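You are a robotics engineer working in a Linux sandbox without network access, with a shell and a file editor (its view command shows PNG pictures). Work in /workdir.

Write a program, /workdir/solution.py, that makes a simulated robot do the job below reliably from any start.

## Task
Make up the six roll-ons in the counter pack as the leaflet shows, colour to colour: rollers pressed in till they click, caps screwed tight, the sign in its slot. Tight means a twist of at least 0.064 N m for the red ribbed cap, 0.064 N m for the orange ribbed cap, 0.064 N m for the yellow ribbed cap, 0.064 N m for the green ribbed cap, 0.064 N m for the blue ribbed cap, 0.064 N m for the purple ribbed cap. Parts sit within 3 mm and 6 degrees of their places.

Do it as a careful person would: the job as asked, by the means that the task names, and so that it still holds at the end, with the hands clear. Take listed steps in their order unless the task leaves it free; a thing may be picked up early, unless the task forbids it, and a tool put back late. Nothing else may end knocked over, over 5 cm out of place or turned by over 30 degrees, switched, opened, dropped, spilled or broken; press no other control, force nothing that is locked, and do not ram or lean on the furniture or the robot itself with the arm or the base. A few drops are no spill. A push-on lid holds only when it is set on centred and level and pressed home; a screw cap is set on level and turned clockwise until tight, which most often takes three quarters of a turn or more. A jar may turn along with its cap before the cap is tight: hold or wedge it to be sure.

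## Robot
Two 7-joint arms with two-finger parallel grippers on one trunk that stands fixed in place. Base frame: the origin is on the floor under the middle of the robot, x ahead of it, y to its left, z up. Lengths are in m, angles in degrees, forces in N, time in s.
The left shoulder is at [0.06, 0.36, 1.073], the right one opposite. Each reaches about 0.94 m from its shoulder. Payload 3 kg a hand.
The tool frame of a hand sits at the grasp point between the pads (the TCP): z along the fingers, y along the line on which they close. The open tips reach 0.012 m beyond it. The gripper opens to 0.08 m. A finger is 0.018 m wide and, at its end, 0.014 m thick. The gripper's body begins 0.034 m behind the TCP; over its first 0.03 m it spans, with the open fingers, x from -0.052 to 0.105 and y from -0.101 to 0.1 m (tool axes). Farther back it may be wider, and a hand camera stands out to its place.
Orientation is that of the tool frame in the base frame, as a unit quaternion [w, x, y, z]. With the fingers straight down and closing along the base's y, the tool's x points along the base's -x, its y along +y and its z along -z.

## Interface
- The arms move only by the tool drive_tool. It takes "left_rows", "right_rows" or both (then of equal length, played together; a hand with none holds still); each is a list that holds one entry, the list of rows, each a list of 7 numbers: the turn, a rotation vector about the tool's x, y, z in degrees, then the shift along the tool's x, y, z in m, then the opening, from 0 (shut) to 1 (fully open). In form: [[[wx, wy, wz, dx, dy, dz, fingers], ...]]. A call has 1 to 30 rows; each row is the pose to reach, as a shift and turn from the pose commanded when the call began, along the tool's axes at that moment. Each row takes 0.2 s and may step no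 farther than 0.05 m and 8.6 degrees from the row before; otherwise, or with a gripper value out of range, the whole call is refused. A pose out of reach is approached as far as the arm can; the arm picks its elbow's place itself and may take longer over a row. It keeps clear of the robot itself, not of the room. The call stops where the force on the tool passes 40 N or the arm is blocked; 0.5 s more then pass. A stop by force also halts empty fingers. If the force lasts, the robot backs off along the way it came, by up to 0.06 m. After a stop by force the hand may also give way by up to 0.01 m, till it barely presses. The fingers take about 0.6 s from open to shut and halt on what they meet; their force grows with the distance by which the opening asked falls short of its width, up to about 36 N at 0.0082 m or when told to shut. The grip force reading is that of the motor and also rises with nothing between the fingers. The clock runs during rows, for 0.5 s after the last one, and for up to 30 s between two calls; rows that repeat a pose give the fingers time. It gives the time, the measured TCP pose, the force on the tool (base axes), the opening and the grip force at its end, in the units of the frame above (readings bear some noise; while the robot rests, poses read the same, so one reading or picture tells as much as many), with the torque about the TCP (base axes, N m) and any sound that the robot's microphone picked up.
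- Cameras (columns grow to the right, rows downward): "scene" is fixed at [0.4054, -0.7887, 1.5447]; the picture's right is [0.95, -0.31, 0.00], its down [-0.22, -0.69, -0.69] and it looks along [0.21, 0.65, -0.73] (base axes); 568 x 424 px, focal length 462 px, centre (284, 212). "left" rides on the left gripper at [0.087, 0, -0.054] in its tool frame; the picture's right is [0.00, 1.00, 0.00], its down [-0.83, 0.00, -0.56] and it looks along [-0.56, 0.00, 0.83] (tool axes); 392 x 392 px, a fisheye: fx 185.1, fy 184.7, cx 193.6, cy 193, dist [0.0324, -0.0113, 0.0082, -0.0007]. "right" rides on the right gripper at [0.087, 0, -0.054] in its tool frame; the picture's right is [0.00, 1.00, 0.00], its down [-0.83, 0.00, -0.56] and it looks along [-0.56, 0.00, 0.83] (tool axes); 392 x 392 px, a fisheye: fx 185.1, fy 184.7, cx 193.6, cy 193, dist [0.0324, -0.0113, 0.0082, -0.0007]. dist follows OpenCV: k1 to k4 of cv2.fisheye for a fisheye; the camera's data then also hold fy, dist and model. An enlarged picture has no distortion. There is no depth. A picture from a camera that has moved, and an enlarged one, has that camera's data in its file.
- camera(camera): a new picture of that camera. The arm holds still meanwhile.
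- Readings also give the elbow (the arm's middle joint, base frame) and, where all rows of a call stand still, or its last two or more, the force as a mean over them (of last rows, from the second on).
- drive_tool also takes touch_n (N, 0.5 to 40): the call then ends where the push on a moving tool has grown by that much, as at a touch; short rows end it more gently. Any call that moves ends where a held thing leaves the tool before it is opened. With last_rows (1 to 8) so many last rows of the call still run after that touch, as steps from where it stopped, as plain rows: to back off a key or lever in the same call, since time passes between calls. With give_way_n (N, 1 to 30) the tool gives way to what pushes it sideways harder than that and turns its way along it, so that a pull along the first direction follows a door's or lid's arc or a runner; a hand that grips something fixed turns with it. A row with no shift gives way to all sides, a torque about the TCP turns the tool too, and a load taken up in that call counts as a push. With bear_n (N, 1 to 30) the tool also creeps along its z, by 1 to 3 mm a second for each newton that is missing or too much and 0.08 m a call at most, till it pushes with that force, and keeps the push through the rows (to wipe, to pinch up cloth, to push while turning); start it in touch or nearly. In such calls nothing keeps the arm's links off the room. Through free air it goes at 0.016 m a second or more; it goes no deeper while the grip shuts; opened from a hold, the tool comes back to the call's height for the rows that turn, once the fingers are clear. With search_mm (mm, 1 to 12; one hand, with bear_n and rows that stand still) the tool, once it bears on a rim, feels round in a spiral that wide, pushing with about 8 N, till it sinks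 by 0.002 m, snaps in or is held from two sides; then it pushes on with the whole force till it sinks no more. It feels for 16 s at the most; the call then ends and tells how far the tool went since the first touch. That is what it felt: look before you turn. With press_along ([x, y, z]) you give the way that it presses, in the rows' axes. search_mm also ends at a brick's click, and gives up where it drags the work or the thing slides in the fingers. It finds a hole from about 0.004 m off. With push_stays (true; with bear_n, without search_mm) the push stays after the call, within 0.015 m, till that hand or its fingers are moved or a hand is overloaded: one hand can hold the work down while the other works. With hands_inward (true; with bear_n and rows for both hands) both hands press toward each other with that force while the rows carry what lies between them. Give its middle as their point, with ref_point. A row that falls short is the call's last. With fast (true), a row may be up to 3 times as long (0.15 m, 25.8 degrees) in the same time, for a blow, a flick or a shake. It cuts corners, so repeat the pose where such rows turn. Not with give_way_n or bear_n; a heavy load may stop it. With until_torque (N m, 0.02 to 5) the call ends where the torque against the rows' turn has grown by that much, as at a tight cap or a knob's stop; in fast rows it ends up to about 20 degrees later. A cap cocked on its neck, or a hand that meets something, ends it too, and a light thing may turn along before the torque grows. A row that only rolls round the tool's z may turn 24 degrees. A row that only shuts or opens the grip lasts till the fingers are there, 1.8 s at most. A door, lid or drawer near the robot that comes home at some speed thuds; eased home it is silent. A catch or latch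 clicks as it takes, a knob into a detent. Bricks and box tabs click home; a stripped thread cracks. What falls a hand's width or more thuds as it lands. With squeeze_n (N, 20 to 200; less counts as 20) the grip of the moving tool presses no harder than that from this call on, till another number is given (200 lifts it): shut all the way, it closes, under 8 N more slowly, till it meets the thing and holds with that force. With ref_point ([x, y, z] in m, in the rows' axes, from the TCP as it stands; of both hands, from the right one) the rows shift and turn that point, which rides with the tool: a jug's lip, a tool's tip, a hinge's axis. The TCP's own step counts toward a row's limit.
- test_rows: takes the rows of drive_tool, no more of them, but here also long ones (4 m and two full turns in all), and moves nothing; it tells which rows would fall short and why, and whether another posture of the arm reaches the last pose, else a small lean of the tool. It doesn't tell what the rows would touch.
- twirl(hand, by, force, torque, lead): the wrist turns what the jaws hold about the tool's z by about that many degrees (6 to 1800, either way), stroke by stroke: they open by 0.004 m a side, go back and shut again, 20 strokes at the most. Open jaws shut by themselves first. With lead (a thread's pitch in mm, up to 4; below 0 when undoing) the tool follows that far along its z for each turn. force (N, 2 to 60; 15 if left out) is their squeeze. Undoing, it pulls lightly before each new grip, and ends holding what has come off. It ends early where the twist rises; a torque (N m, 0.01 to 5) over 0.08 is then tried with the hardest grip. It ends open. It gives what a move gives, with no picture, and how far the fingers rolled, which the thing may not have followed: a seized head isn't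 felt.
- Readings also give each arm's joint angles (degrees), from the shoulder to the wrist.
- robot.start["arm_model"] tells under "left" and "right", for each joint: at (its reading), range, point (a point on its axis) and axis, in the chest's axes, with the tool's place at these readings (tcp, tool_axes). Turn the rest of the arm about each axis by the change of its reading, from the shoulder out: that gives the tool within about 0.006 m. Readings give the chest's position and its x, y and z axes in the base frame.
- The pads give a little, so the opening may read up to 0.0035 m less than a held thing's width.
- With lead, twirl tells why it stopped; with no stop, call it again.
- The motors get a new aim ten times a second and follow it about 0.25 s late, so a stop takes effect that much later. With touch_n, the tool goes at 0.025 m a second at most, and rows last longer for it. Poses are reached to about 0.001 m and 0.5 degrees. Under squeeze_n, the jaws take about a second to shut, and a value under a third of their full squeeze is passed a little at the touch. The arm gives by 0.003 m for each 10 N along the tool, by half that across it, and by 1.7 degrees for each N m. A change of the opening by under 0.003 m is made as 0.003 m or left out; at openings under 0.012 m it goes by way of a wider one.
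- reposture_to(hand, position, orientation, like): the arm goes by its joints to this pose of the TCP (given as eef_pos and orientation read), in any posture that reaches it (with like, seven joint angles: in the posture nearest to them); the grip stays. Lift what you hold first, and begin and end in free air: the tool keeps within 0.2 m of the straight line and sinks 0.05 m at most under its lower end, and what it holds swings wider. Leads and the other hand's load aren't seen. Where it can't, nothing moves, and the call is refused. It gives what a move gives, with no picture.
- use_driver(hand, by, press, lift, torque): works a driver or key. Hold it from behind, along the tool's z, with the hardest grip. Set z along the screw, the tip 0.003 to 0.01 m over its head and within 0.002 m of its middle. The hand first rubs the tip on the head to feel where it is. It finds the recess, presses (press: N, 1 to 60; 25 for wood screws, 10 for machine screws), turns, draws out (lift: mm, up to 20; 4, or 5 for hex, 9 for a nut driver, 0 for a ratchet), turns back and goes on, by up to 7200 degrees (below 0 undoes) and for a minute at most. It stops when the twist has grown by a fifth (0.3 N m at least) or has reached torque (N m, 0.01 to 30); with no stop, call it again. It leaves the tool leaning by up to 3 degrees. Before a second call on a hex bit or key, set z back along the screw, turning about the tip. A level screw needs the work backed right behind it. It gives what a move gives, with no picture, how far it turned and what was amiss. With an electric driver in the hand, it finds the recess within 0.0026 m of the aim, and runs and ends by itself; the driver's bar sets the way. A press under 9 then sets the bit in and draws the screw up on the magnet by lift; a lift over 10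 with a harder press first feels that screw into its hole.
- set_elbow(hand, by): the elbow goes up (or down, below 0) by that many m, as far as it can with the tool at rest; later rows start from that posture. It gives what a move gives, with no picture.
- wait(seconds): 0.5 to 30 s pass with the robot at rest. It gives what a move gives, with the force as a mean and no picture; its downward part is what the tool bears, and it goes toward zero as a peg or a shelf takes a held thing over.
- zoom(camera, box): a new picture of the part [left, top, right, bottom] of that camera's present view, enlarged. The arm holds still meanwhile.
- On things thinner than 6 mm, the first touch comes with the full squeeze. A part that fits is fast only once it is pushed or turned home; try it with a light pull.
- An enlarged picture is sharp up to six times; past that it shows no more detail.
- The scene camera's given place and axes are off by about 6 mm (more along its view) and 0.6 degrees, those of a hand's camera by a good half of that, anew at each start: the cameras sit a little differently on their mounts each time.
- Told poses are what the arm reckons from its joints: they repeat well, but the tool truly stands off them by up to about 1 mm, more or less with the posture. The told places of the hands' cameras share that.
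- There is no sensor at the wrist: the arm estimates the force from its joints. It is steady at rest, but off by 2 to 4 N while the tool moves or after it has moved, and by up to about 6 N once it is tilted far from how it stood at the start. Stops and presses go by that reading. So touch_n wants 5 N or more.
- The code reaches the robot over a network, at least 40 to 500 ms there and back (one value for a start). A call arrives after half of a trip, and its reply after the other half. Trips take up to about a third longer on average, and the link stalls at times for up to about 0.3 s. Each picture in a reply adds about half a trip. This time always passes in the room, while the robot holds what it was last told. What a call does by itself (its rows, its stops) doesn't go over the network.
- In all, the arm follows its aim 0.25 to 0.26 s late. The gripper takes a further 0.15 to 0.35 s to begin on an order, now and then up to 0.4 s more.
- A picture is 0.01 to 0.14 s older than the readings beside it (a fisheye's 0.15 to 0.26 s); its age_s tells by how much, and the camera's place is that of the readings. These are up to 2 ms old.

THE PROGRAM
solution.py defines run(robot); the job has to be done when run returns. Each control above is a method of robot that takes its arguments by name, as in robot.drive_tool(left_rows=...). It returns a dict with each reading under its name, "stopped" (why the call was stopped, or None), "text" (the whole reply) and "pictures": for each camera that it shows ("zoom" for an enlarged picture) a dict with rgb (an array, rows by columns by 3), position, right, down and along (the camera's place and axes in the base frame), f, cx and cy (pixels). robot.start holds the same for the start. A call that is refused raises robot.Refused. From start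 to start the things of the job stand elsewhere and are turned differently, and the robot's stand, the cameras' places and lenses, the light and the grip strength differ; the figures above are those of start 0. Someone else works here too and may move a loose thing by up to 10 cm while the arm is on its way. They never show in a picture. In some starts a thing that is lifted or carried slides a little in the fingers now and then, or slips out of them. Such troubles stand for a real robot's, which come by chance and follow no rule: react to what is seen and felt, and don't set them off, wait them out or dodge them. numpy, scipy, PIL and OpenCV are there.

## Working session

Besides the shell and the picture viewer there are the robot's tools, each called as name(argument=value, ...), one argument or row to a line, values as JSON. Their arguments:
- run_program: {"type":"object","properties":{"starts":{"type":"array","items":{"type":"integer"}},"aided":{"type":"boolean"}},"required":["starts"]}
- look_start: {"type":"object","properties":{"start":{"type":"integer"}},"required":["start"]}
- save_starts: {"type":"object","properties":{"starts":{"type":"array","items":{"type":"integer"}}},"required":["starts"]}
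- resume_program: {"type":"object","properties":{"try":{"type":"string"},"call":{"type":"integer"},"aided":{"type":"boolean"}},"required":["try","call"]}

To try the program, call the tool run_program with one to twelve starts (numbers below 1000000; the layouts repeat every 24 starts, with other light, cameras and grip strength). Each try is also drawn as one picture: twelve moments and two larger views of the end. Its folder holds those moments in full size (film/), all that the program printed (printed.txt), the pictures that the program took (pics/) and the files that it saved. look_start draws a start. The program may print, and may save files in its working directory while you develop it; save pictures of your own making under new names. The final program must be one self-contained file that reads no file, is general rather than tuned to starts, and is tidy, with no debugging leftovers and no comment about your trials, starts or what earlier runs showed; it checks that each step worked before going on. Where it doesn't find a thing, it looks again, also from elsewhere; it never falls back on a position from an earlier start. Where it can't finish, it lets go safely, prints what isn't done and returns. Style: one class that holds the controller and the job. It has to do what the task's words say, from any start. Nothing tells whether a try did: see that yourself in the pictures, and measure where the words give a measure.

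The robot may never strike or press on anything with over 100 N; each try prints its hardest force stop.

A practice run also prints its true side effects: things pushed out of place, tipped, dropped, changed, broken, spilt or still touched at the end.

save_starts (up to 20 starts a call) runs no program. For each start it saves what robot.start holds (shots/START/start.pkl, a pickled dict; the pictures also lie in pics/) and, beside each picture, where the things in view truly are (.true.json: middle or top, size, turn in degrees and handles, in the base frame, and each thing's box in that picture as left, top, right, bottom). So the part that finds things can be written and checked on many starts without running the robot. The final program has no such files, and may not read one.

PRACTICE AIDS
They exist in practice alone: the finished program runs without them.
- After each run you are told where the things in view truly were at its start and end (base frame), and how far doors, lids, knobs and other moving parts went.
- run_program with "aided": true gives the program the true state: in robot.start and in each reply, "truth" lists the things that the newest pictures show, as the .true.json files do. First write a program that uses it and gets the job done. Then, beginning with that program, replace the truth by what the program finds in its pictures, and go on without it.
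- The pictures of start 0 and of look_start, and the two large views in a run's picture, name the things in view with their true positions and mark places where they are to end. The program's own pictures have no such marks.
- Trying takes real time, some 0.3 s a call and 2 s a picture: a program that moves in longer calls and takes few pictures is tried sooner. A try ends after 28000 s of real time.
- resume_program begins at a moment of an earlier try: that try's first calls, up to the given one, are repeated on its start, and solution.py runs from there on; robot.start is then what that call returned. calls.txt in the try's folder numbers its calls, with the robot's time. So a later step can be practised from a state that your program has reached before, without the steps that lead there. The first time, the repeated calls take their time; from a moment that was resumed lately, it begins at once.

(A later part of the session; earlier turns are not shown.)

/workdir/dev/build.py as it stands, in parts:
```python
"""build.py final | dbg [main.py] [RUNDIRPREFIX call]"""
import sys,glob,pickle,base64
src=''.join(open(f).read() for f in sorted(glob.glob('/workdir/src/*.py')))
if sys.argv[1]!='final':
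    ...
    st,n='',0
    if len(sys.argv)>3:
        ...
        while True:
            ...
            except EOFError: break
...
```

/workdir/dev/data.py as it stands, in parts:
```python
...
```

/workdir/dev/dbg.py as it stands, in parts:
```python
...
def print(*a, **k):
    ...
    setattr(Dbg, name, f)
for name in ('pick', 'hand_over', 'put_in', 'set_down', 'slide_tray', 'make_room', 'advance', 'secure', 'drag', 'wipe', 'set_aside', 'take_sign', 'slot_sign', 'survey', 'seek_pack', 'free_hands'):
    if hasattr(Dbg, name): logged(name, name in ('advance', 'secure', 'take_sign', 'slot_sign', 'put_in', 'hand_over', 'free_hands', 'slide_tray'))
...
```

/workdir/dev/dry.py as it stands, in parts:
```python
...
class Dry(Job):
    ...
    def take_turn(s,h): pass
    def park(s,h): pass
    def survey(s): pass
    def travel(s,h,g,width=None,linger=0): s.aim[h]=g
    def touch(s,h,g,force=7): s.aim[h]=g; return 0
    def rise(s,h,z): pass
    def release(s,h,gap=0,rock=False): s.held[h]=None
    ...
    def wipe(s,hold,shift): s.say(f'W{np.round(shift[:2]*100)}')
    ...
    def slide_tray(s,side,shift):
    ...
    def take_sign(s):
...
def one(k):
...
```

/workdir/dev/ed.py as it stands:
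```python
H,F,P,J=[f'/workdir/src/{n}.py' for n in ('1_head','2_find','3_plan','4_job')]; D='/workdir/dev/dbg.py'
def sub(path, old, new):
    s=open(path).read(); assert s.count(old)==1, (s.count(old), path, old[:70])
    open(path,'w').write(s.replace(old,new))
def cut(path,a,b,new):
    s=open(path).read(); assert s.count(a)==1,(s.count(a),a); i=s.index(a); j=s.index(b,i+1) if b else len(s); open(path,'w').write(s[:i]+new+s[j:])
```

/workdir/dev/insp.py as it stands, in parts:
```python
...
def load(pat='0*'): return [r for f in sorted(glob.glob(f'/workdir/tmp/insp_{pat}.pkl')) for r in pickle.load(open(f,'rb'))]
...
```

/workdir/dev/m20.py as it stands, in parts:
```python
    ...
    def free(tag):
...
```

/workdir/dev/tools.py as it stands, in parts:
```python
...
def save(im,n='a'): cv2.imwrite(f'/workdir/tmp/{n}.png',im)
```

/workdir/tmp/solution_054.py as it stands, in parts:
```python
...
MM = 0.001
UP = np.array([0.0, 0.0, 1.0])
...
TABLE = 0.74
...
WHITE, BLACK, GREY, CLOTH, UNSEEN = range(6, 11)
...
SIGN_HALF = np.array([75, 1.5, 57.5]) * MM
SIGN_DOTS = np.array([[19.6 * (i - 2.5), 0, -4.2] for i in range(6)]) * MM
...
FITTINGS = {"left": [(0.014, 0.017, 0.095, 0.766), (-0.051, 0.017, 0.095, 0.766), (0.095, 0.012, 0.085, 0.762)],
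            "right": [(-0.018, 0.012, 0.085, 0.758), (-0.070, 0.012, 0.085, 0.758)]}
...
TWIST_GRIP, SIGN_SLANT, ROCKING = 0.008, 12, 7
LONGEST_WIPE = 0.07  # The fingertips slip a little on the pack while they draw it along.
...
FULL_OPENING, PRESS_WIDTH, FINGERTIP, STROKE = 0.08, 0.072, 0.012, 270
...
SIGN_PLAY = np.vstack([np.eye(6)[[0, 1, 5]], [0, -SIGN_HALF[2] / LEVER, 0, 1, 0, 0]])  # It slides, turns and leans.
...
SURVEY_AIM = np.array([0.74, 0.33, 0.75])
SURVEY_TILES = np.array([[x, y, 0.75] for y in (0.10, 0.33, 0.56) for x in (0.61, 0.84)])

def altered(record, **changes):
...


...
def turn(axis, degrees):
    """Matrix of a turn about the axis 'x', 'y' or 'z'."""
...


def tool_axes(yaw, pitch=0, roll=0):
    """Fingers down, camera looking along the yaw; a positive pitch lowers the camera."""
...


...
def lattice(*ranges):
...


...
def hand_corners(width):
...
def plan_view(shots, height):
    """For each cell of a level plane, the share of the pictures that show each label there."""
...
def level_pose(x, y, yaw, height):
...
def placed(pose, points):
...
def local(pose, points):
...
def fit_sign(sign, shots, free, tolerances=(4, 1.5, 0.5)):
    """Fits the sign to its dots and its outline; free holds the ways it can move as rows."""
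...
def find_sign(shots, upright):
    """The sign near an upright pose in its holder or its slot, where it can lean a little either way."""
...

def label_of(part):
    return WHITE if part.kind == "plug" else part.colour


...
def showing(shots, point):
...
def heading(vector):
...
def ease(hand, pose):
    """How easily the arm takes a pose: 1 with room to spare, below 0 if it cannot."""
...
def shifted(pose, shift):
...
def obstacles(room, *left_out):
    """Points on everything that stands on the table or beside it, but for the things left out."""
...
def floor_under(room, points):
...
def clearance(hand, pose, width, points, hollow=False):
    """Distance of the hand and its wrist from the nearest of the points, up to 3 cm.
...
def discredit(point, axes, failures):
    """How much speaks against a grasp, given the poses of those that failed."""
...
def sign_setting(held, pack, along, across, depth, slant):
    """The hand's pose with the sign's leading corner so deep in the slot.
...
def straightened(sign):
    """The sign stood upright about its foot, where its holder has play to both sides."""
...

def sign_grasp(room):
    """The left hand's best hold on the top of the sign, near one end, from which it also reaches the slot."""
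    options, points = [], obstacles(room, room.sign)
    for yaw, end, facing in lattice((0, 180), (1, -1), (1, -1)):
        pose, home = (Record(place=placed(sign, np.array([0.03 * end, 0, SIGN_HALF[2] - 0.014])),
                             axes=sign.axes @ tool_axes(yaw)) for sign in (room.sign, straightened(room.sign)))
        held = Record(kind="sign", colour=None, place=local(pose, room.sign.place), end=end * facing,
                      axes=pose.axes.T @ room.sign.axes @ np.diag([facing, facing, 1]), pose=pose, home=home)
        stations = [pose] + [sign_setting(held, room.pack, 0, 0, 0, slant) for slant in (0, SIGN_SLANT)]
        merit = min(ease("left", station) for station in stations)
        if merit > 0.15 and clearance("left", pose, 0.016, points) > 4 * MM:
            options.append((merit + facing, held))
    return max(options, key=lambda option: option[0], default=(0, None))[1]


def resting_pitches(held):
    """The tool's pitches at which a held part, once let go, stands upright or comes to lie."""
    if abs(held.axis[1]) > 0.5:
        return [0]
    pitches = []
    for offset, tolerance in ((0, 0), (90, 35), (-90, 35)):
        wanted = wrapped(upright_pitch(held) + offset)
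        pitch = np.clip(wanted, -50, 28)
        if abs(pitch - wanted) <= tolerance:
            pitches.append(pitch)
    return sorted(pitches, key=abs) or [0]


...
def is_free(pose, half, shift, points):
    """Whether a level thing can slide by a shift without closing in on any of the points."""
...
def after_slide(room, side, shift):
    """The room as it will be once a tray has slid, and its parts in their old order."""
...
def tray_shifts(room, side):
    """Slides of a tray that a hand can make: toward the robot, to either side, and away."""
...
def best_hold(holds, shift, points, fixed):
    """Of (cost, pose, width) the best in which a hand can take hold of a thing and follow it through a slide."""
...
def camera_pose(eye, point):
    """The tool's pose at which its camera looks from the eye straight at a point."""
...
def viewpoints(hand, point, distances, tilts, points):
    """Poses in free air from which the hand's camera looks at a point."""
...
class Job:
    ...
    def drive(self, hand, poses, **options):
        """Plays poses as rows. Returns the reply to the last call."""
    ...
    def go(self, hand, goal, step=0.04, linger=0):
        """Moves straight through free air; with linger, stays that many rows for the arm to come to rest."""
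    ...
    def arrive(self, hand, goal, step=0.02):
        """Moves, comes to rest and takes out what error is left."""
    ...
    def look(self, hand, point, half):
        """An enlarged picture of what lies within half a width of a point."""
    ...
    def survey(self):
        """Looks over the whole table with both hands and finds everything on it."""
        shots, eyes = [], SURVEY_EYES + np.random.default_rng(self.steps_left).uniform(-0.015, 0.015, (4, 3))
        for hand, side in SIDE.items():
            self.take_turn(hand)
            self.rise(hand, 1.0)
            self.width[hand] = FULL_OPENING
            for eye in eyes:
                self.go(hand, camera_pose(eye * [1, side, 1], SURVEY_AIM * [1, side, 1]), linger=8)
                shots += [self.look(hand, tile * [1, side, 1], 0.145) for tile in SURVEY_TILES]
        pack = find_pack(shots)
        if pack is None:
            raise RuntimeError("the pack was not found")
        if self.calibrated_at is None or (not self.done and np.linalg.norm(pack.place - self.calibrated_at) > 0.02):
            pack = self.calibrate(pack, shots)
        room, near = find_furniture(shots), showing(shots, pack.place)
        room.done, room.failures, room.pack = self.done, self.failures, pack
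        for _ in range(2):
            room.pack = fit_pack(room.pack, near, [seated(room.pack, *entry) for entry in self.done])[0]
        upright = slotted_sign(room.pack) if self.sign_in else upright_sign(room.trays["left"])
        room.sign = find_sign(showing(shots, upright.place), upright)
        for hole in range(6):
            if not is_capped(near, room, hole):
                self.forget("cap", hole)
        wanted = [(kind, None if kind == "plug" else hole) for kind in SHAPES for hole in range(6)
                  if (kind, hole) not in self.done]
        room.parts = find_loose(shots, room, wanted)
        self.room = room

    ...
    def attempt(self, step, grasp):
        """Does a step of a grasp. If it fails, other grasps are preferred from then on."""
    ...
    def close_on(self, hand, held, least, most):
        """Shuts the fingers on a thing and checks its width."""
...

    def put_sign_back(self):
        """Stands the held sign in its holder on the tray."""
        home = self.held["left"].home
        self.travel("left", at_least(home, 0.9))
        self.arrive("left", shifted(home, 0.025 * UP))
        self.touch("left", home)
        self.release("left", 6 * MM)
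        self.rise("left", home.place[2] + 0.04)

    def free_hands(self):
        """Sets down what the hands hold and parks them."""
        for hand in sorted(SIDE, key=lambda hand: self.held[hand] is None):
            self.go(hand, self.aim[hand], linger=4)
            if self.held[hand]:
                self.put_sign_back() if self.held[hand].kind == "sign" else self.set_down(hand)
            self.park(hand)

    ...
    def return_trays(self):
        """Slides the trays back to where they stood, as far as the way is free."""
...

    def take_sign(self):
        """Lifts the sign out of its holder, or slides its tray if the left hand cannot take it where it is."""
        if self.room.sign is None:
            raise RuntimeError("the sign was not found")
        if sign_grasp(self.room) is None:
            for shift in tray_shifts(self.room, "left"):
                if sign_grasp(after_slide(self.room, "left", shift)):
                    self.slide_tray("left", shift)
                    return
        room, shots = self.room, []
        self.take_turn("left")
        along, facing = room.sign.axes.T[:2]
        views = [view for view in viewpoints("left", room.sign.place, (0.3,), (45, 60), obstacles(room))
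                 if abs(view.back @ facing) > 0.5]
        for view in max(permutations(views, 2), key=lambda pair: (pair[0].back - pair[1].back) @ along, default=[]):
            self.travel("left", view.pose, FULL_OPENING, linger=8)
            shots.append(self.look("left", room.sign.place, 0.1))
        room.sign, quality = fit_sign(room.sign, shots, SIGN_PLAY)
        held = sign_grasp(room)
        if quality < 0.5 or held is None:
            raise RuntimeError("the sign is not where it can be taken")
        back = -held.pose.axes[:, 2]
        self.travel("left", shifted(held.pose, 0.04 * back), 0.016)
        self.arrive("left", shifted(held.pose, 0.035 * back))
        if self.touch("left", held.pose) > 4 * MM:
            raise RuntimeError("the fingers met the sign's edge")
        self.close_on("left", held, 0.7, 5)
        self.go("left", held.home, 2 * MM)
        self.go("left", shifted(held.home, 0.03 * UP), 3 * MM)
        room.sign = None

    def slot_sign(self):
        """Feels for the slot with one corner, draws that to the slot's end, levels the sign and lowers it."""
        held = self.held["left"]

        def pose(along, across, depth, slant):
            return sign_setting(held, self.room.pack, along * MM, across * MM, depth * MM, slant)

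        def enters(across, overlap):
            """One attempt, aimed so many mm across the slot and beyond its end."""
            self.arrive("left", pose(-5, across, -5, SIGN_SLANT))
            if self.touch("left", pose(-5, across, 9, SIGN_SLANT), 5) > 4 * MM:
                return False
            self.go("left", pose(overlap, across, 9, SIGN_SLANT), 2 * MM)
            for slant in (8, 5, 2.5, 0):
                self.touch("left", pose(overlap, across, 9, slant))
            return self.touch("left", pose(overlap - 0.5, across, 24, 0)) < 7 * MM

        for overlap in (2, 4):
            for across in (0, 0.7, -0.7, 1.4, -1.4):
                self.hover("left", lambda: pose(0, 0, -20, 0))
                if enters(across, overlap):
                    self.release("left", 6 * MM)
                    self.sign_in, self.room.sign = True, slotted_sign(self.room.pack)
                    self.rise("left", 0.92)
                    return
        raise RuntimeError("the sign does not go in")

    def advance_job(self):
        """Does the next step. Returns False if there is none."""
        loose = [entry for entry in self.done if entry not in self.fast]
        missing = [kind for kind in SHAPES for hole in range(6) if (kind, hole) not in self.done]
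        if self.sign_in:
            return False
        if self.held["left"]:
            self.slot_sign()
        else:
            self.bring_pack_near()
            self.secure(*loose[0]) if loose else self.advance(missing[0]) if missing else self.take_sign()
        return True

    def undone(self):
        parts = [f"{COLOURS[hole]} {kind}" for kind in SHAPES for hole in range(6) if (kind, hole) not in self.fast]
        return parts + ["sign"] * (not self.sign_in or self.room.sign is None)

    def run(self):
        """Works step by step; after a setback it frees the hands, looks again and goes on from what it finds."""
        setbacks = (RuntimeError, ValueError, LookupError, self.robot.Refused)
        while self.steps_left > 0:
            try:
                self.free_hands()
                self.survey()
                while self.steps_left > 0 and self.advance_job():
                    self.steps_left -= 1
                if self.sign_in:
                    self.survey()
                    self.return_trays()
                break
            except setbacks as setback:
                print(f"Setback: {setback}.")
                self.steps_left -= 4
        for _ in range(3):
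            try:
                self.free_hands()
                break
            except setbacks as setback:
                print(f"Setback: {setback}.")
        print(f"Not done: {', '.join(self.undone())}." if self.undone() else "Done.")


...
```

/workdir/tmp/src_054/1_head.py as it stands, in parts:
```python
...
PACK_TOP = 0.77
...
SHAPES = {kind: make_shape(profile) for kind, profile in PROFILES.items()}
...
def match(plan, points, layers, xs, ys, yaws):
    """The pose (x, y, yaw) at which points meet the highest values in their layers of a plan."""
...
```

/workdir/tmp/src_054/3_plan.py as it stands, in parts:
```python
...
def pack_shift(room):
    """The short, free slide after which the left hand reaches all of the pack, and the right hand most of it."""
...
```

View /workdir/runs/055_start119/film.png

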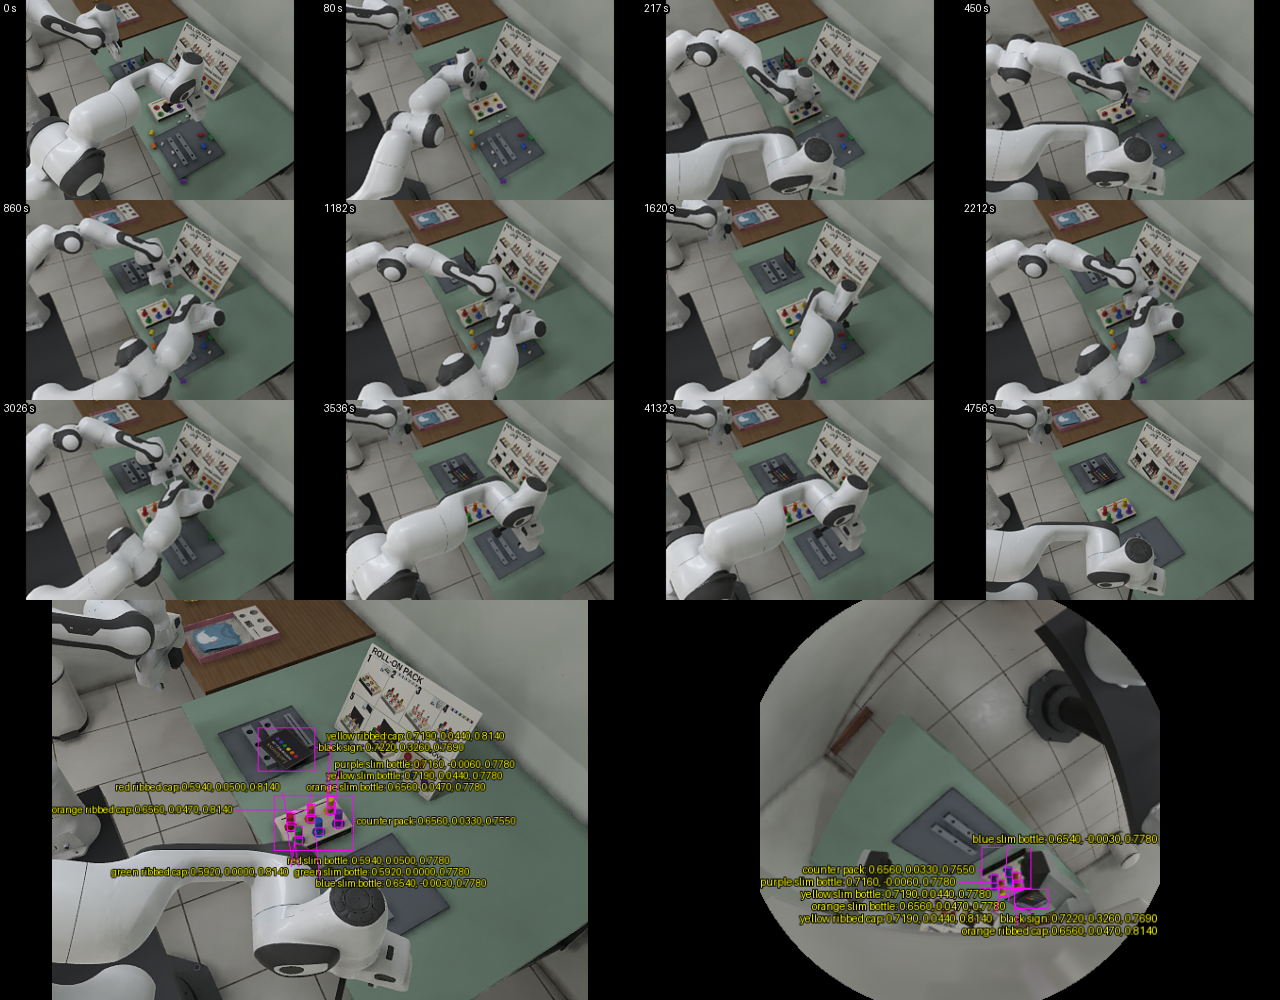

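View /workdir/tmp/end.png

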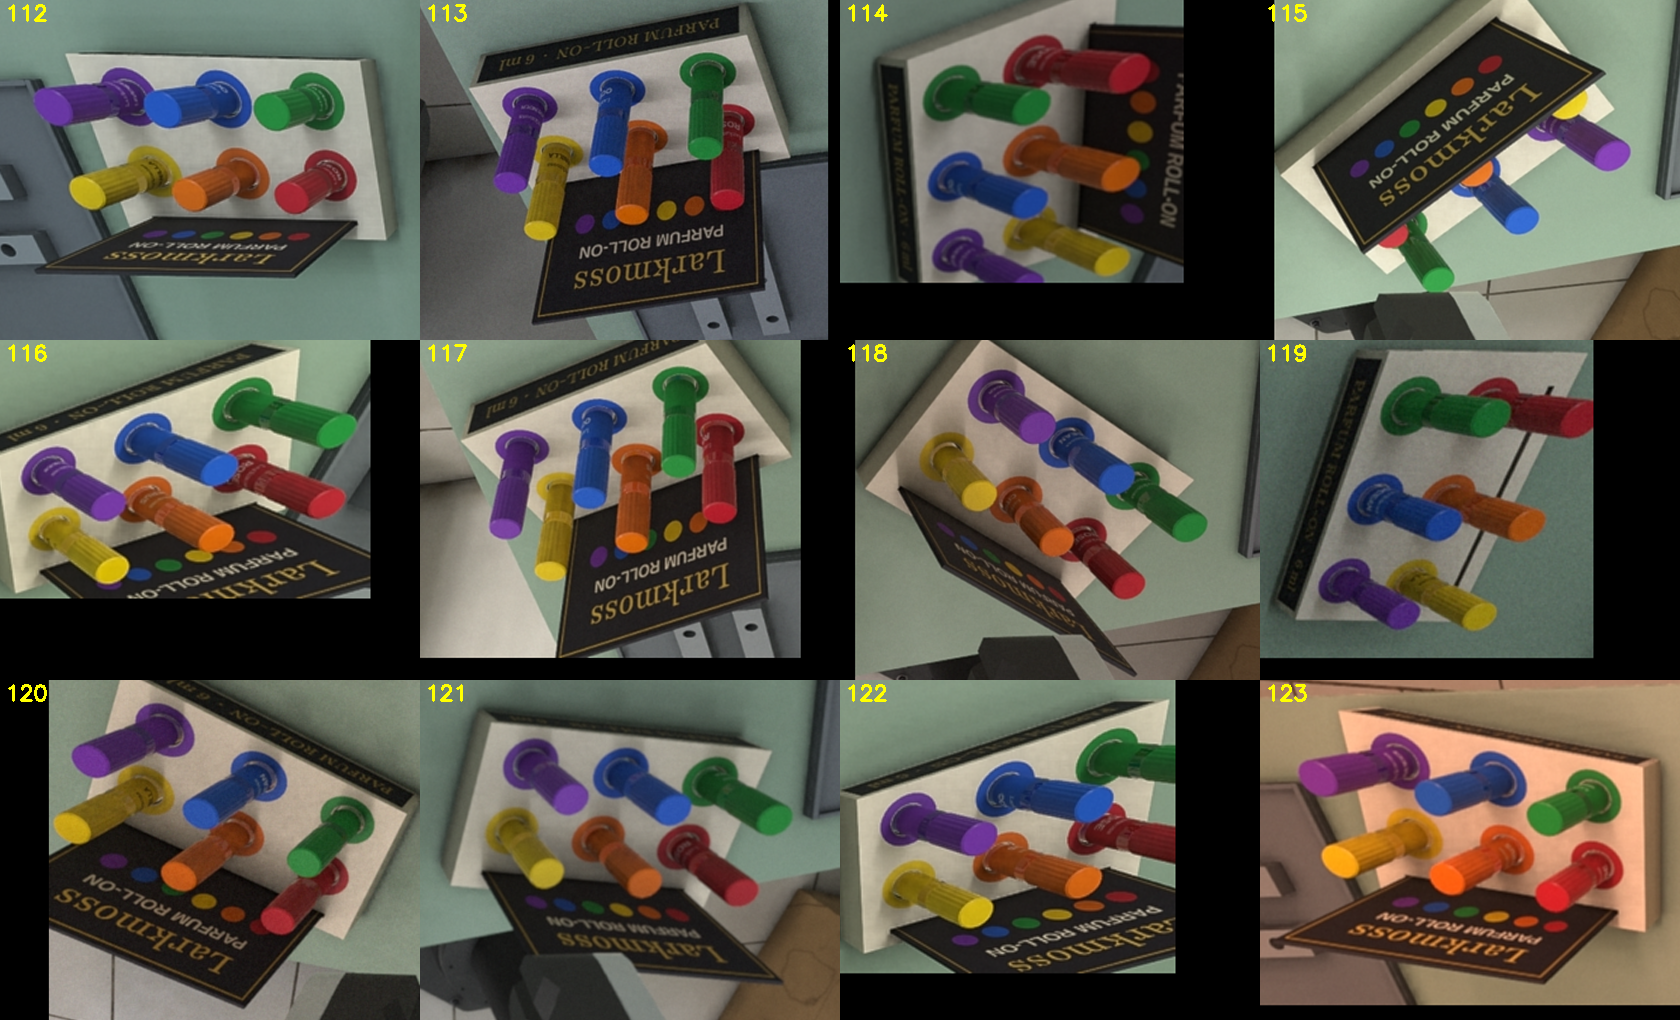

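```bash
cd /workdir && sed -n 1636,1660p runs/055_start119/calls.txt | tr '\n' ';'; echo; python3 - <<'EOF'
import glob,re
for f in sorted(glob.glob('/workdir/runs/0[45][2346]_start*/log.txt')):
    L=open(f).read().split('\n'); T={}
    for l in open(f.replace('log.txt','calls.txt')):
        p=l.split()
        if p and p[0].isdigit(): T[int(p[0])]=float(p[1])
    for i,l in enumerate(L):
        if l.startswith('Setback') and ('slipped' in l):
            steps=[m for m in (re.match(r'\*?\[(\d+) t(\d+).*?\] (\w+)',x) for x in L[:i]) if m]
            nxt=next((re.match(r'\*?\[(\d+) t',x) for x in L[i:] if re.match(r'\*?\[(\d+) t',x)),None)
            g=max(j for j in range(i) if L[j].startswith('  grip')); tn=int(re.search(r'\[(\d+)\]',[x for x in L[:g] if x.startswith('  touch')][-1]).group(1))+1
            n=int(nxt.group(1)); print(f.split('/')[-2][:12],l.split()[2],steps[-1].group(3),n-tn,'%.0fs'%(T.get(n,0)-T.get(tn,0)),end=' | ')
EOF
echo; for s in 48 53 59 65; do grep -n "advance plug\|take_sign" runs/053_start$s/log.txt | sed -n '1p;$p' | cut -c1-70; done; ls runs | tail -32 | head -10; cat dev/lg.sh
```

```text
1636 3450.1 s drive_tool;1637 3450.3 s zoom;1638 3451.4 s drive_tool;1639 3452.7 s drive_tool;1640 3453.6 s drive_tool;1641 3460.4 s drive_tool;1642 3463.7 s drive_tool;1643 3463.9 s zoom;1644 3469.3 s drive_tool;1645 3469.5 s zoom;1646 3472.7 s drive_tool;1647 3473.6 s drive_tool;1648 3475.7 s drive_tool;1649 3477.8 s drive_tool;1650 3479.9 s drive_tool;1651 3483.2 s drive_tool;1652 3484.5 s drive_tool;1653 3485.6 s drive_tool;1654 3488.5 s drive_tool;1655 3490.2 s drive_tool;1656 3491.9 s drive_tool;1657 3493.2 s drive_tool;1658 3495.6 s drive_tool;1659 3497.3 s drive_tool;1660 3501.2 s drive_tool;
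043_start3 cap hand_over 2 6s | 043_start6 cap put_in 9 18s | 043_start8 cap hand_over 2 4s | 043_start9 plug hand_over 3 6s | 044_start10 plug put_in 8 14s | 044_start10 cap hand_over 2 4s | 044_start20 plug put_in 8 15s | 044_start20 cap put_in 18 26s | 044_start20 cap hand_over 2 4s | 044_start20 cap hand_over 4 13s | 044_start21 cap hand_over 5 16s | 044_start7 cap hand_over 5 13s | 046_start24 plug hand_over 2 3s | 046_start39 cap set_down 3 9s | 046_start46 cap hand_over 2 2s | 052_start55 plug hand_over 2 2s | 052_start55 cap put_in 9 21s | 052_start58 cap free_hands 3 5s | 052_start64 bottle pick 1 1s | 052_start64 cap pick 1 1s | 052_start64 cap hand_over 2 3s | 052_start64 cap set_down 3 6s | 052_start64 cap hand_over 2 4s | 052_start66 plug hand_over 5 13s | 052_start71 bottle set_down 2 2s | 052_start71 plug set_down 3 6s | 053_start60 bottle pick 1 1s | 053_start60 plug hand_over 3 4s | 053_start70 cap set_down 2 3s | 
96:*[470 t964 c107 q18,-20] advance plug
423:*[1574 t3293 c165 q36,-1] take_sign
105:*[552 t1214 c128 q-0,-4] advance plug
465:*[1760 t4016 c360 q48,-1] take_sign
104:*[530 t1045 c185 q-32,-1] advance plug
414:*[1588 t3220 c252 q48,-1] take_sign
103:*[446 t826 c107 q-19,-1] advance plug
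446:*[1678 t3229 c238 q40,-1] take_sign
053_start57
053_start59
053_start60
053_start63
053_start65
053_start67
053_start69
053_start70
054_start100
054_start101
#!/bin/bash
# lg.sh run from to : compact log between call numbers
python3 - "$@" <<'P'
import sys,re,glob
run,a,b=sys.argv[1],int(sys.argv[2]),int(sys.argv[3]); n=0; skip=sys.argv[4] if len(sys.argv)>4 else 'presence'
for l in open((glob.glob(f'/workdir/runs/{run}') or glob.glob(f'/workdir/runs/{run}*'))[0]+'/log.txt'):
    m=re.search(r'\[(\d+)[\] ]',l[:16])
    if m: n=int(m.group(1))
    if a<=n<=b and not re.search(skip,l): print(re.sub(r' F\[.*?\]| c\d+ q\S+(?=\])| mount.*','',l.rstrip())[:200])
P
```

```bash
cd /workdir && python3 - <<'EOF'
from PIL import Image
import glob
d='runs/055_start119/pics/'
fs=[d+f'{n}_zoom.png' for n in (1644,1645,1643)]
import os
al=sorted(glob.glob(d+'*_zoom.png'),key=lambda f:int(f.split('/')[-1].split('_')[0]))
sel=[f for f in al if 1640<=int(f.split('/')[-1].split('_')[0])<=1690]
print([f.split('/')[-1][:4] for f in sel])
pick=[sel[i] for i in (0,1,4,5,10,16,17,22)]
o=Image.new('RGB',(392*4,392*2))
for i,f in enumerate(pick): o.paste(Image.open(f).convert('RGB'),(392*(i%4),392*(i//4)))
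o.save('tmp/a.png')
EOF
```

```text
['1643', '1650', '1654', '1670', '1682']Traceback (most recent call last):
  File "<stdin>", line 9, in <module>
IndexError: list index out of range
```

View /workdir/tmp/a.png

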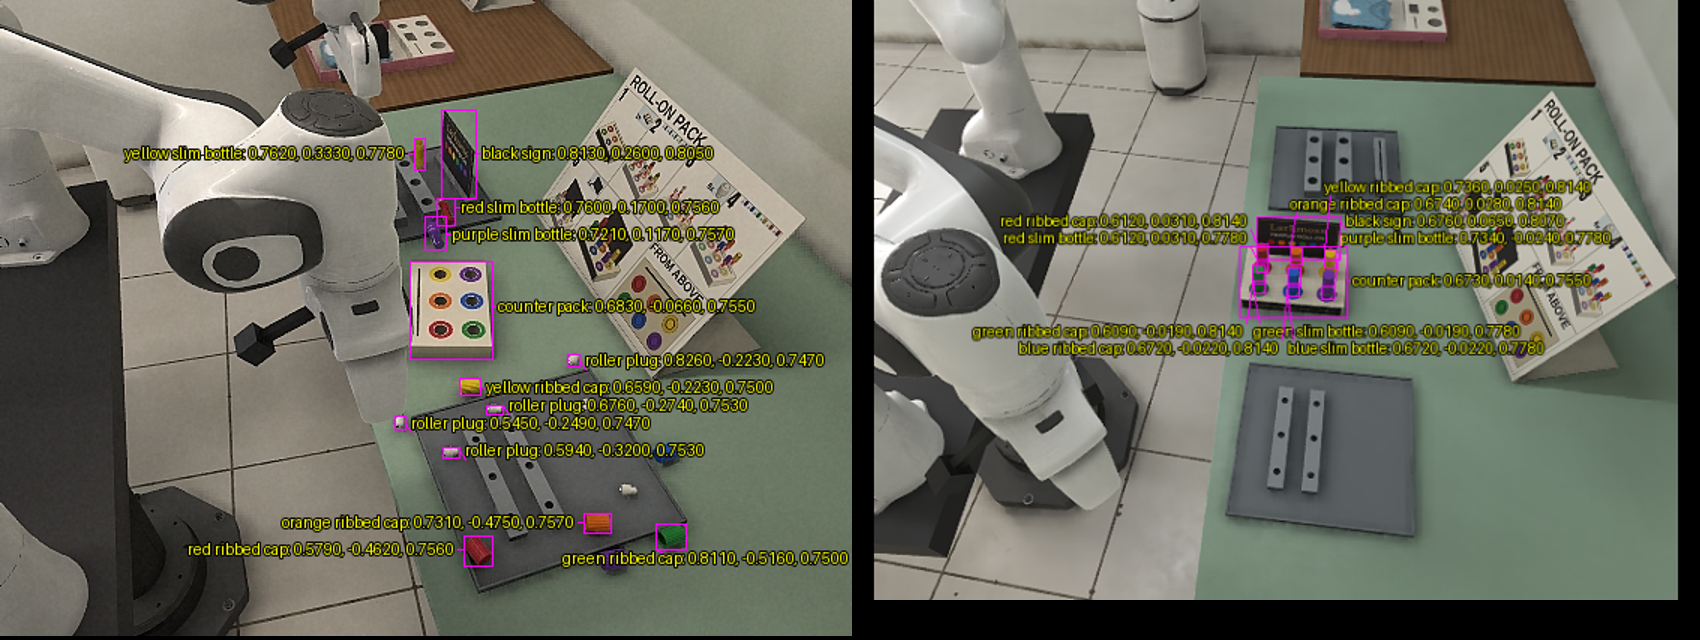

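```bash
cd /workdir && export OMP_NUM_THREADS=1 OPENBLAS_NUM_THREADS=1
python3 - <<'EOF'
import sys; sys.path.insert(0,'/workdir/dev')
from ed import *
sub(H,"""SURVEY_TILES =""","""SHOWING = np.array([0.6, 0.15, 1.0])  # Where it shows the sign to the other hand's camera.
SURVEY_TILES =""")
s=open(H).read()
a="SHOWING = np.array([0.6, 0.15, 1.0])  # Where it shows the sign to the other hand's camera.\n"
s=s.replace(a,""); i=s.index("SURVEY_TILES ="); j=s.index("\n",i)+1; open(H,'w').write(s[:j]+a+s[j:])
sub(F,"""def label_of(part):""",'''def find_fallen_sign(shots):
    """The sign wherever it lies or leans, from the row of its dots, or None."""
    marks = np.vstack([SIGN_DOTS, SIGN_DOTS + np.outer([1, -1] * 3, [0, 0.013, 0])])
    rows, fits = [], []
    for height in np.arange(0.745, 0.85, 0.012):
        plan = plan_view(shots, height)
        plan = cv2.GaussianBlur(np.dstack([plan[..., :6], plan[..., BLACK] + plan[..., GREY]]), (0, 0), 1.5)
        score, pose = match(plan, marks, np.minimum(range(12), 6), np.arange(0.5, 1.02, 0.007),
                            np.arange(-0.6, 0.7, 0.007), np.arange(-180, 180, 8))
        rows.append((score, *pose, height))
    for (_, x, y, yaw, height), lean in product(sorted(rows)[-3:], range(15, 170, 25)):
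        sign = Record(place=np.array([x, y, height]), axes=turn("z", yaw) @ turn("x", -lean))
        fits.append(fit_sign(sign, showing(shots, sign.place), np.eye(6)))
    sign, quality = max(fits, key=lambda fit: fit[1])
    return sign if quality > 0.4 else None


def label_of(part):''')
cut(P,'def sign_grasp(room):','def resting_pitches(held):','''def sign_in_hand(pose, sign):
    """The sign in the tool's frame, centred between the fingers; its leading end is the one nearer to them."""
    return Record(kind="sign", colour=None, place=local(pose, sign.place) * [1, 0, 1], axes=pose.axes.T @ sign.axes,
                  end=np.copysign(1, local(sign, pose.place)[0]))


def slotting_holds(pose, sign, pack):
    """(merit, the sign in the hand) for each of its faces that the left hand can bring to the front of the pack."""
    for facing in (1, -1):
        held = sign_in_hand(pose, altered(sign, axes=sign.axes @ np.diag([facing, facing, 1])))
        stations = [pose] + [sign_setting(held, pack, 0, 0, 0, slant) for slant in (0, SIGN_SLANT)]
        merit = min(ease("left", station) for station in stations)
        if merit > 0.15:
            yield merit + facing, held


def best_of(options):
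    """Of (merit, thing) the thing with the highest merit, or None."""
    return max(options, key=lambda option: option[0], default=(0, None))[1]


def sign_grasp(room):
    """The left hand's best hold on the top of the standing sign, near one end, from which it also reaches the slot."""
    options, points = [], obstacles(room, room.sign)
    for yaw, end in lattice((0, 180), (1, -1)):
        pose, upright = (Record(place=placed(sign, np.array([0.03 * end, 0, SIGN_HALF[2] - 0.014])),
                                axes=sign.axes @ tool_axes(yaw)) for sign in (room.sign, straightened(room.sign)))
        if clearance("left", pose, 0.016, points) > 4 * MM:
            options += [(merit, Record(pose=pose, upright=upright, held=held))
                        for merit, held in slotting_holds(pose, room.sign, room.pack)]
    return best_of(options)


def scoop(sign, edge, offset, slant, depth, yaw):
    """How the open hand takes a fallen sign by an edge, counted in quarter turns from the top one.

    One finger goes so deep under the edge, at a slant, and raises it till the sign lies along the fingers.
    """
    normal, outward = np.copysign(1, sign.axes[2, 1]) * sign.axes[:, 1], sign.axes @ turn("y", 90 * edge) @ UP
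    flat = np.column_stack([np.cross(normal, outward), normal, outward])
    half, raised = abs(outward @ sign.axes) @ SIGN_HALF, flat @ turn("x", -slant)
    hinge, aside = sign.place + flat @ [offset, 0, -half], FULL_OPENING / 2 - 4 * MM

    def station(angle, aside, depth):
        place = hinge + flat @ turn("x", -angle) @ (2 * half * UP) + raised @ [0, aside, FINGERTIP - depth]
        return Record(place=place, axes=raised @ tool_axes(yaw))

    arc = [station(angle, aside, depth) for angle in np.linspace(0, 1.1 * slant, 8)]
    path = [station(0, aside, depth - 0.04), *arc, station(1.1 * slant, aside, 0.026)]
    pose = station(slant, 0, 0.026)
    lifted = Record(place=hinge + raised @ [-offset, 0, half], axes=raised @ flat.T @ sign.axes)
    return Record(edge=edge, path=path, pose=pose, held=sign_in_hand(pose, lifted))


def scoops(room, sign):
    """(merit, scoop) of the ways in which the left hand can take a sign that lies or leans so."""
    brink = lattice([room.front], np.arange(*room.sides, 4 * MM), TABLE - np.array([0, 6, 12]) * MM)
    points = np.vstack([obstacles(room, room.sign), brink])
    points = points[np.linalg.norm(points - sign.place, axis=1) < 0.45]

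    def room_left(pose):
        corners = placed(pose, hand_corners(FULL_OPENING))
        floor = floor_under(room, corners)
        above = (corners[..., 2] - floor)[(corners[..., 0] > room.front) | (floor > TABLE)].min(initial=1)
        return min(above, clearance("left", pose, FULL_OPENING, points, hollow=True))

    for edge, offset, yaw in product(range(4), (0.03, -0.03, 0.015, -0.015, 0, 0.045, -0.045, 0.06, -0.06), (0, 180)):
        for slant, depth in product((0, 15, 30, 42, 50, 56, 62), (13 * MM, 10 * MM, 7 * MM)):
            way = scoop(sign, edge, offset, slant, depth, yaw)
            if way.pose.axes[2, 2] > -0.66 or abs(offset) > SIGN_HALF[2 * (edge % 2)] - 0.01:
                continue
            comfort = min(ease("left", pose) for pose in way.path[::3] + [way.pose])
            if comfort > 0.15 and all(room_left(pose) > 2 * MM for pose in (way.path[1], *way.path[::3], way.pose)):
                merit = comfort + depth / (6 * MM) - slant / 20 - abs(abs(offset) - 0.025) / 0.03
                yield merit + 3 * (edge == 0) - discredit(way.pose.place, way.pose.axes, room.failures), way
                break


def laying(room, held):
    """The scoop that, run backward, lays the held sign across the empty racks with its top edge free to be taken."""
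    tray, options = room.trays["left"], []
    for x, y, yaw in lattice((-0.035, -0.02), (0, 0.025, -0.025), range(0, 360, 90)):
        sign = Record(place=placed(tray, np.array([x, y, FITTINGS["left"][0][3] + SIGN_HALF[1]])),
                      axes=tray.axes @ turn("z", yaw) @ turn("x", -90))
        ways = list(scoops(room, sign))
        then = max((merit for merit, way in ways if way.edge == 0), default=-9)
        options += [(merit + 2 * then - 100 * abs(way.held.place[0] - held.place[0]), way)
                    for merit, way in ways if way.held.axes[:, 2] @ held.axes[:, 2] > 0.8]
    return best_of(options)


def sign_slide(room):
    """The hold and the shift that take a lying sign on its way to jut over the table's front edge, or None."""
    sign, points = room.sign, obstacles(room, room.sign)
    normal = np.copysign(1, sign.axes[2, 1]) * sign.axes[:, 1]
    flat, half = level_pose(*sign.place[:2], heading(sign.axes[:, 0]), 0), SIGN_HALF[::2]
    in_way = points[(points - sign.place) @ normal > MM]
    holds = [(abs(pitch) / 15, Record(place=sign.place + 0.022 * UP, axes=tool_axes(yaw, pitch)), 0)
             for yaw, pitch in lattice(range(0, 360, 30), (0, -15, -30))]
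    forward = np.array([room.front + 0.03 - sign.place[0], 0, 0])
    for y in sorted(np.arange(-30, 31) / 100, key=abs):
        aside = np.array([0, y, 0])
        legs = [aside + forward] if is_free(flat, half, aside + forward, in_way) else [aside, forward]
        if len(legs) == 1 or (is_free(flat, half, aside, in_way) and is_free(shifted(flat, aside), half, forward, in_way)):
            shift = legs[0] / max(np.linalg.norm(legs[0]) / LONGEST_WIPE, 1)
            hold = best_hold(holds, shift, points, points)
            if hold and np.linalg.norm(shift) > 5 * MM:
                return hold, shift


''')
sub(J,"""        room.sign = find_sign(showing(shots, upright.place), upright)
""","""        room.sign = find_sign(showing(shots, upright.place), upright)
        if room.sign is None:
            room.sign, self.sign_in = find_fallen_sign(shots), False
""")
cut(J,'    def put_sign_back(self):','    def free_hands(self):','''    def lay_sign_down(self):
        """Lays the held sign across the racks of the left tray."""
        held = self.held["left"]
        way = laying(self.room, held)
        if way is None:
            raise RuntimeError("there is no room to lay the sign down")
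        pose = shifted(way.pose, (way.held.place - held.place)[2] * way.pose.axes[:, 2])
        self.take_turn("left")
        self.travel("left", shifted(pose, 0.02 * UP), linger=4)
        self.touch("left", pose, 6)
        self.release("left")
        self.width["left"] = FULL_OPENING
        for station in way.path[::-1]:
            self.go("left", station, 0.01)

''')
sub(J,"self.put_sign_back() if","self.lay_sign_down() if")
cut(J,'    def take_sign(self):','    def slot_sign(self):','''    def take_sign(self):
        """Lifts the standing sign, or slides its tray if the left hand cannot take it where it is."""
        if self.room.sign is None:
            raise RuntimeError("the sign was not found")
        if self.room.sign.axes[2, 2] < 0.97:
            self.recover_sign()
            return
        if sign_grasp(self.room) is None:
            for shift in tray_shifts(self.room, "left"):
                if sign_grasp(after_slide(self.room, "left", shift)):
                    self.slide_tray("left", shift)
                    return
        self.inspect_sign((45, 60), SIGN_PLAY)
        grasp = sign_grasp(self.room)
        if grasp is None:
            raise RuntimeError("the sign is not where it can be taken")
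        back = -grasp.pose.axes[:, 2]
        self.travel("left", shifted(grasp.pose, 0.04 * back), 0.016)
        self.arrive("left", shifted(grasp.pose, 0.035 * back))
        if self.touch("left", grasp.pose) > 4 * MM:
            raise RuntimeError("the fingers met the sign's edge")
        self.close_on("left", grasp.held, 0.7, 5)
        self.go("left", grasp.upright, 2 * MM)
        self.go("left", shifted(grasp.upright, 0.03 * UP), 3 * MM)
        self.room.sign = None

    def inspect_sign(self, tilts, free):
        """Takes a close look at the sign from two sides and corrects its pose in the ways that are free."""
        room, shots = self.room, []
        self.take_turn("left")
        along, facing = room.sign.axes.T[:2]
        views = [view for view in viewpoints("left", room.sign.place, (0.3,), tilts, obstacles(room))
                 if abs(view.back @ facing) > 0.5]
        for view in max(permutations(views, 2), key=lambda pair: (pair[0].back - pair[1].back) @ along, default=[]):
            self.travel("left", view.pose, FULL_OPENING, linger=8)
            shots.append(self.look("left", room.sign.place, 0.1))
        room.sign, quality = fit_sign(room.sign, shots, free)
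        if quality < 0.5:
            raise RuntimeError("the sign is not where it was")

    def recover_sign(self):
        """Takes up a fallen sign by its top edge, or gets it to where that can be done."""
        self.inspect_sign((15, 30, 45), np.eye(6))
        way = best_of(scoops(self.room, self.room.sign))
        if way:
            self.attempt(self.scoop_sign, way)
            self.gauge_sign()
            if way.edge == 0:
                return
            self.lay_sign_down()
        else:
            slide = sign_slide(self.room)
            if slide is None:
                raise RuntimeError("there is no way to get under the sign")
            self.wipe(*slide)
        self.survey()

    def scoop_sign(self, way):
        """Raises an edge of the sign on one finger, shuts the fingers on it and lifts it."""
        start, under, *arc = way.path
        self.travel("left", start, FULL_OPENING)
        self.arrive("left", start)
        if self.touch("left", under) > 3 * MM:
            raise RuntimeError("the fingers met something beside the sign")
        if self.drive("left", arc)["stopped"]:
            raise RuntimeError("the sign is caught")
        self.width["left"] = 0.016
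        self.go("left", way.pose, 0.01)
        self.close_on("left", way.held, 0.7, 5)
        self.room.sign = None
        self.rise("left", way.pose.place[2] + 0.03)

    def gauge_sign(self):
        """Shows the held sign to the right hand's camera, to learn how it sits in the fingers."""
        held, shots = self.held["left"], []
        self.travel("left", Record(place=SHOWING, axes=tool_axes(0)), linger=8)
        tool = self.pose("left")
        sign = Record(place=placed(tool, held.place), axes=tool.axes @ held.axes)
        for x in (-0.14, 0.14):
            self.go("right", camera_pose(sign.place + [x, -0.3, 0.16], sign.place), linger=8)
            shots.append(self.look("right", sign.place, 0.12))
        self.park("right")
        sign, quality = fit_sign(sign, shots, np.eye(6)[[0, 1, 2, 4]], (10, 4, 1.5, 0.5))
        if quality < 0.5:
            raise RuntimeError("the sign is not seen in the fingers")
        found = best_of(slotting_holds(tool, sign, self.room.pack)) or sign_in_hand(tool, sign)
        self.held["left"] = altered(found, grip=held.grip)

''')
sub(J,"""        held = self.held["left"]

        def pose(along, across, depth, slant):
            return sign_setting(held, self.room.pack,""","""        def pose(along, across, depth, slant):
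            return sign_setting(self.held["left"], self.room.pack,""")
sub(J,"""        for overlap in (2, 4):
            for across in""","""        for overlap in (2, 3, 4):
            for across in""")
sub(J,"""                    self.rise("left", 0.92)
                    return
""","""                    self.rise("left", 0.92)
                    self.survey()
                    return
            self.gauge_sign()
""")
sub(J,"""                if self.sign_in:
                    self.survey()
                    self.return_trays()
""","""                self.return_trays()
""")
sub(J,"""["sign"] * (not self.sign_in or self.room.sign is None)""","""["sign"] * (not self.sign_in)""")
sub(D,"'take_sign', 'slot_sign', 'survey',","'take_sign', 'slot_sign', 'recover_sign', 'scoop_sign', 'gauge_sign', 'lay_sign_down', 'survey',")
EOF
python3 dev/build.py final; python3 dev/lint.py; cat dev/dry.py | head -20; python3 - <<'EOF'
import pickle
r=pickle.load(open('/workdir/tmp/sc23.pkl','rb')); print(vars(r).keys() if hasattr(r,'__dict__') else r)
EOF
```

```text
long 1035 123 if len(legs) == 1 or (is_free(flat, half, aside, in_way) and
unused top ['run']
unused methods ['__init__']
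unused fields []
no doc ['__init__']
2116 lines
"""Dry run of the planner: perfect execution, no pictures."""
from off import *
import traceback
class Dry(Job):
    def __init__(s, room):
        s.room=room; s.done=room.done=[]; s.failures=room.failures=[]; s.fast=[]; s.sign_in=False; s.steps_left=120; s.tray_homes={}; s.held=dict.fromkeys(SIDE); s.width=dict.fromkeys(SIDE,.08)
        s.aim={h:Record(place=PARK*[1,SIDE[h],1],axes=tool_axes(-45*SIDE[h])) for h in SIDE}; s.o=[]
    def say(s,t): s.o.append(t)
    def take_turn(s,h): pass
    def park(s,h): pass
    def survey(s): pass
    def travel(s,h,g,width=None,linger=0): s.aim[h]=g
    def touch(s,h,g,force=7): s.aim[h]=g; return 0
    def rise(s,h,z): pass
    def release(s,h,gap=0,rock=False): s.held[h]=None
    def withdraw(s,h,z): pass
    def inspect(s,g): return g.part
    def pick(s,g):
        s.say((g.way[0].upper() if g.hand=='left' else g.way[0])+('' if g.merit>-.5 else '(%.1f)'%g.merit))
        s.room.parts=[p for p in s.room.parts if p is not g.part]; s.held[g.hand]=g.held; s.aim[g.hand]=g.pose; return g.way
dict_keys(['trays', 'leaflet', 'front', 'sides', 'sign', 'pack', 'parts'])
```

```bash
cd /workdir && export OMP_NUM_THREADS=1 OPENBLAS_NUM_THREADS=1 && python3 - <<'EOF'
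import sys; sys.path.insert(0,'/workdir/dev')
from ed import *
sub(P,"""        legs = [aside + forward] if is_free(flat, half, aside + forward, in_way) else [aside, forward]
        if len(legs) == 1 or (is_free(flat, half, aside, in_way) and is_free(shifted(flat, aside), half, forward, in_way)):
            shift = legs[0] / max(np.linalg.norm(legs[0]) / LONGEST_WIPE, 1)
            hold = best_hold(holds, shift, points, points)
            if hold and np.linalg.norm(shift) > 5 * MM:
                return hold, shift
""","""        for first, then in ((aside + forward, 0 * forward), (aside, forward)):
            if is_free(flat, half, first, in_way) and is_free(shifted(flat, first), half, then, in_way):
                shift = first / max(np.linalg.norm(first) / LONGEST_WIPE, 1)
                hold = best_hold(holds, shift, points, points)
                if hold and np.linalg.norm(shift) > 5 * MM:
                    return hold, shift
""")
EOF
cat > dev/sc1.py <<'EOF'
from off import *
import time
rng=np.random.default_rng(0)
def room_for(s):
    r=pickle.load(open(f'/workdir/tmp/sc{s}.pkl','rb')); r.parts=[]; r.failures=[]; r.done=[]
    sh=pack_shift(r); r.pack=level_pose(*(r.pack.place+sh)[:2],r.pack.yaw,PACK_TOP); r.done=[(k,h) for k in SHAPES for h in range(6)]; return r
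for s in map(int,sys.argv[1:]):
    r=room_for(s); tray=r.trays['left']; o=[]; t=time.time()
    for k in range(6):
        r.sign=Record(place=placed(tray,np.array([rng.uniform(-.03,.09),rng.uniform(-.08,.03),.7675])),axes=turn('z',rng.choice([90,-90])+rng.uniform(-35,35))@turn('x',-90))
        w=best_of(scoops(r,r.sign))
        if w is None: o.append('none' + ('+slide' if sign_slide(r) else '')); continue
        x=f'e{w.edge} l{np.degrees(np.arccos(-w.pose.axes[2,2])):.0f}'
        if w.edge and k<3:
            r.sign=None; l=laying(r,w.held); x+=' lay '+('NO' if l is None else f'e{l.edge} d{(l.held.place-w.held.place)[0]*1e3:.0f}')
        o.append(x)
    print(s,'|'.join(o),'%.0fs'%(time.time()-t),flush=True)
EOF
cd dev && head -12 off.py && (timeout 250 python3 sc1.py 0 6 23 & timeout 250 python3 sc1.py 3 11 17; wait)
```

```text
import sys,time,pickle,os
from data import dataset,save,hcat,vcat,ortho
import glob
exec(''.join(open(f).read() for f in sorted(glob.glob('/workdir/src/*.py'))))
np.set_printoptions(precision=2,suppress=True,linewidth=200)
PAL=np.array([[0,0,255],[0,128,255],[0,255,255],[0,200,0],[255,60,0],[200,0,160],[255,255,255],[0,0,0],[110,110,110],[150,190,150],[255,0,255]],np.uint8)
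def mk(l):
    p=l['pic']; U,_,V=np.linalg.svd(np.stack([p['right'],p['down'],p['along']],1)); e=np.array(p['position'])
    return Record(hand=l['hand'],tag=l['tag'],rgb=p['rgb'],told_eye=e,told_axes=U@V,f=p['f'],centre=np.array([p['cx'],p['cy']]),scale=p['f']/((l['at']-e)@p['along']),tool=Record(place=l['pose'][0],axes=l['pose'][1]),width=l['opening'])
def get(s):
    L,T,S=dataset(s); P=[mk(l) for l in L]; C=pickle.load(open(f'/workdir/tmp/cal{s}.pkl','rb'))
    for p in P: develop(p,*C[p.hand][:2])
3 e3 l48 lay e3 d-0|e3 l40 lay e3 d0|e3 l40 lay e1 d0|e1 l40|e0 l28|e1 l48 111s
0 e3 l34 lay e1 d0|e1 l40 lay e1 d-0|e3 l40 lay e1 d-0|e0 l28|e0 l28|e1 l28 123s
11 e0 l28|e0 l28|e1 l48 lay e1 d0|e0 l28|e0 l28|e0 l28 38s
6 e2 l40 lay e2 d-15|e3 l34 lay e3 d0|e1 l48 lay e1 d0|e2 l40|e2 l40|e1 l48 84s
17 e2 l40 lay e2 d0|e0 l40|e1 l40 lay e1 d0|e0 l40|e0 l28|e3 l48 63s
```

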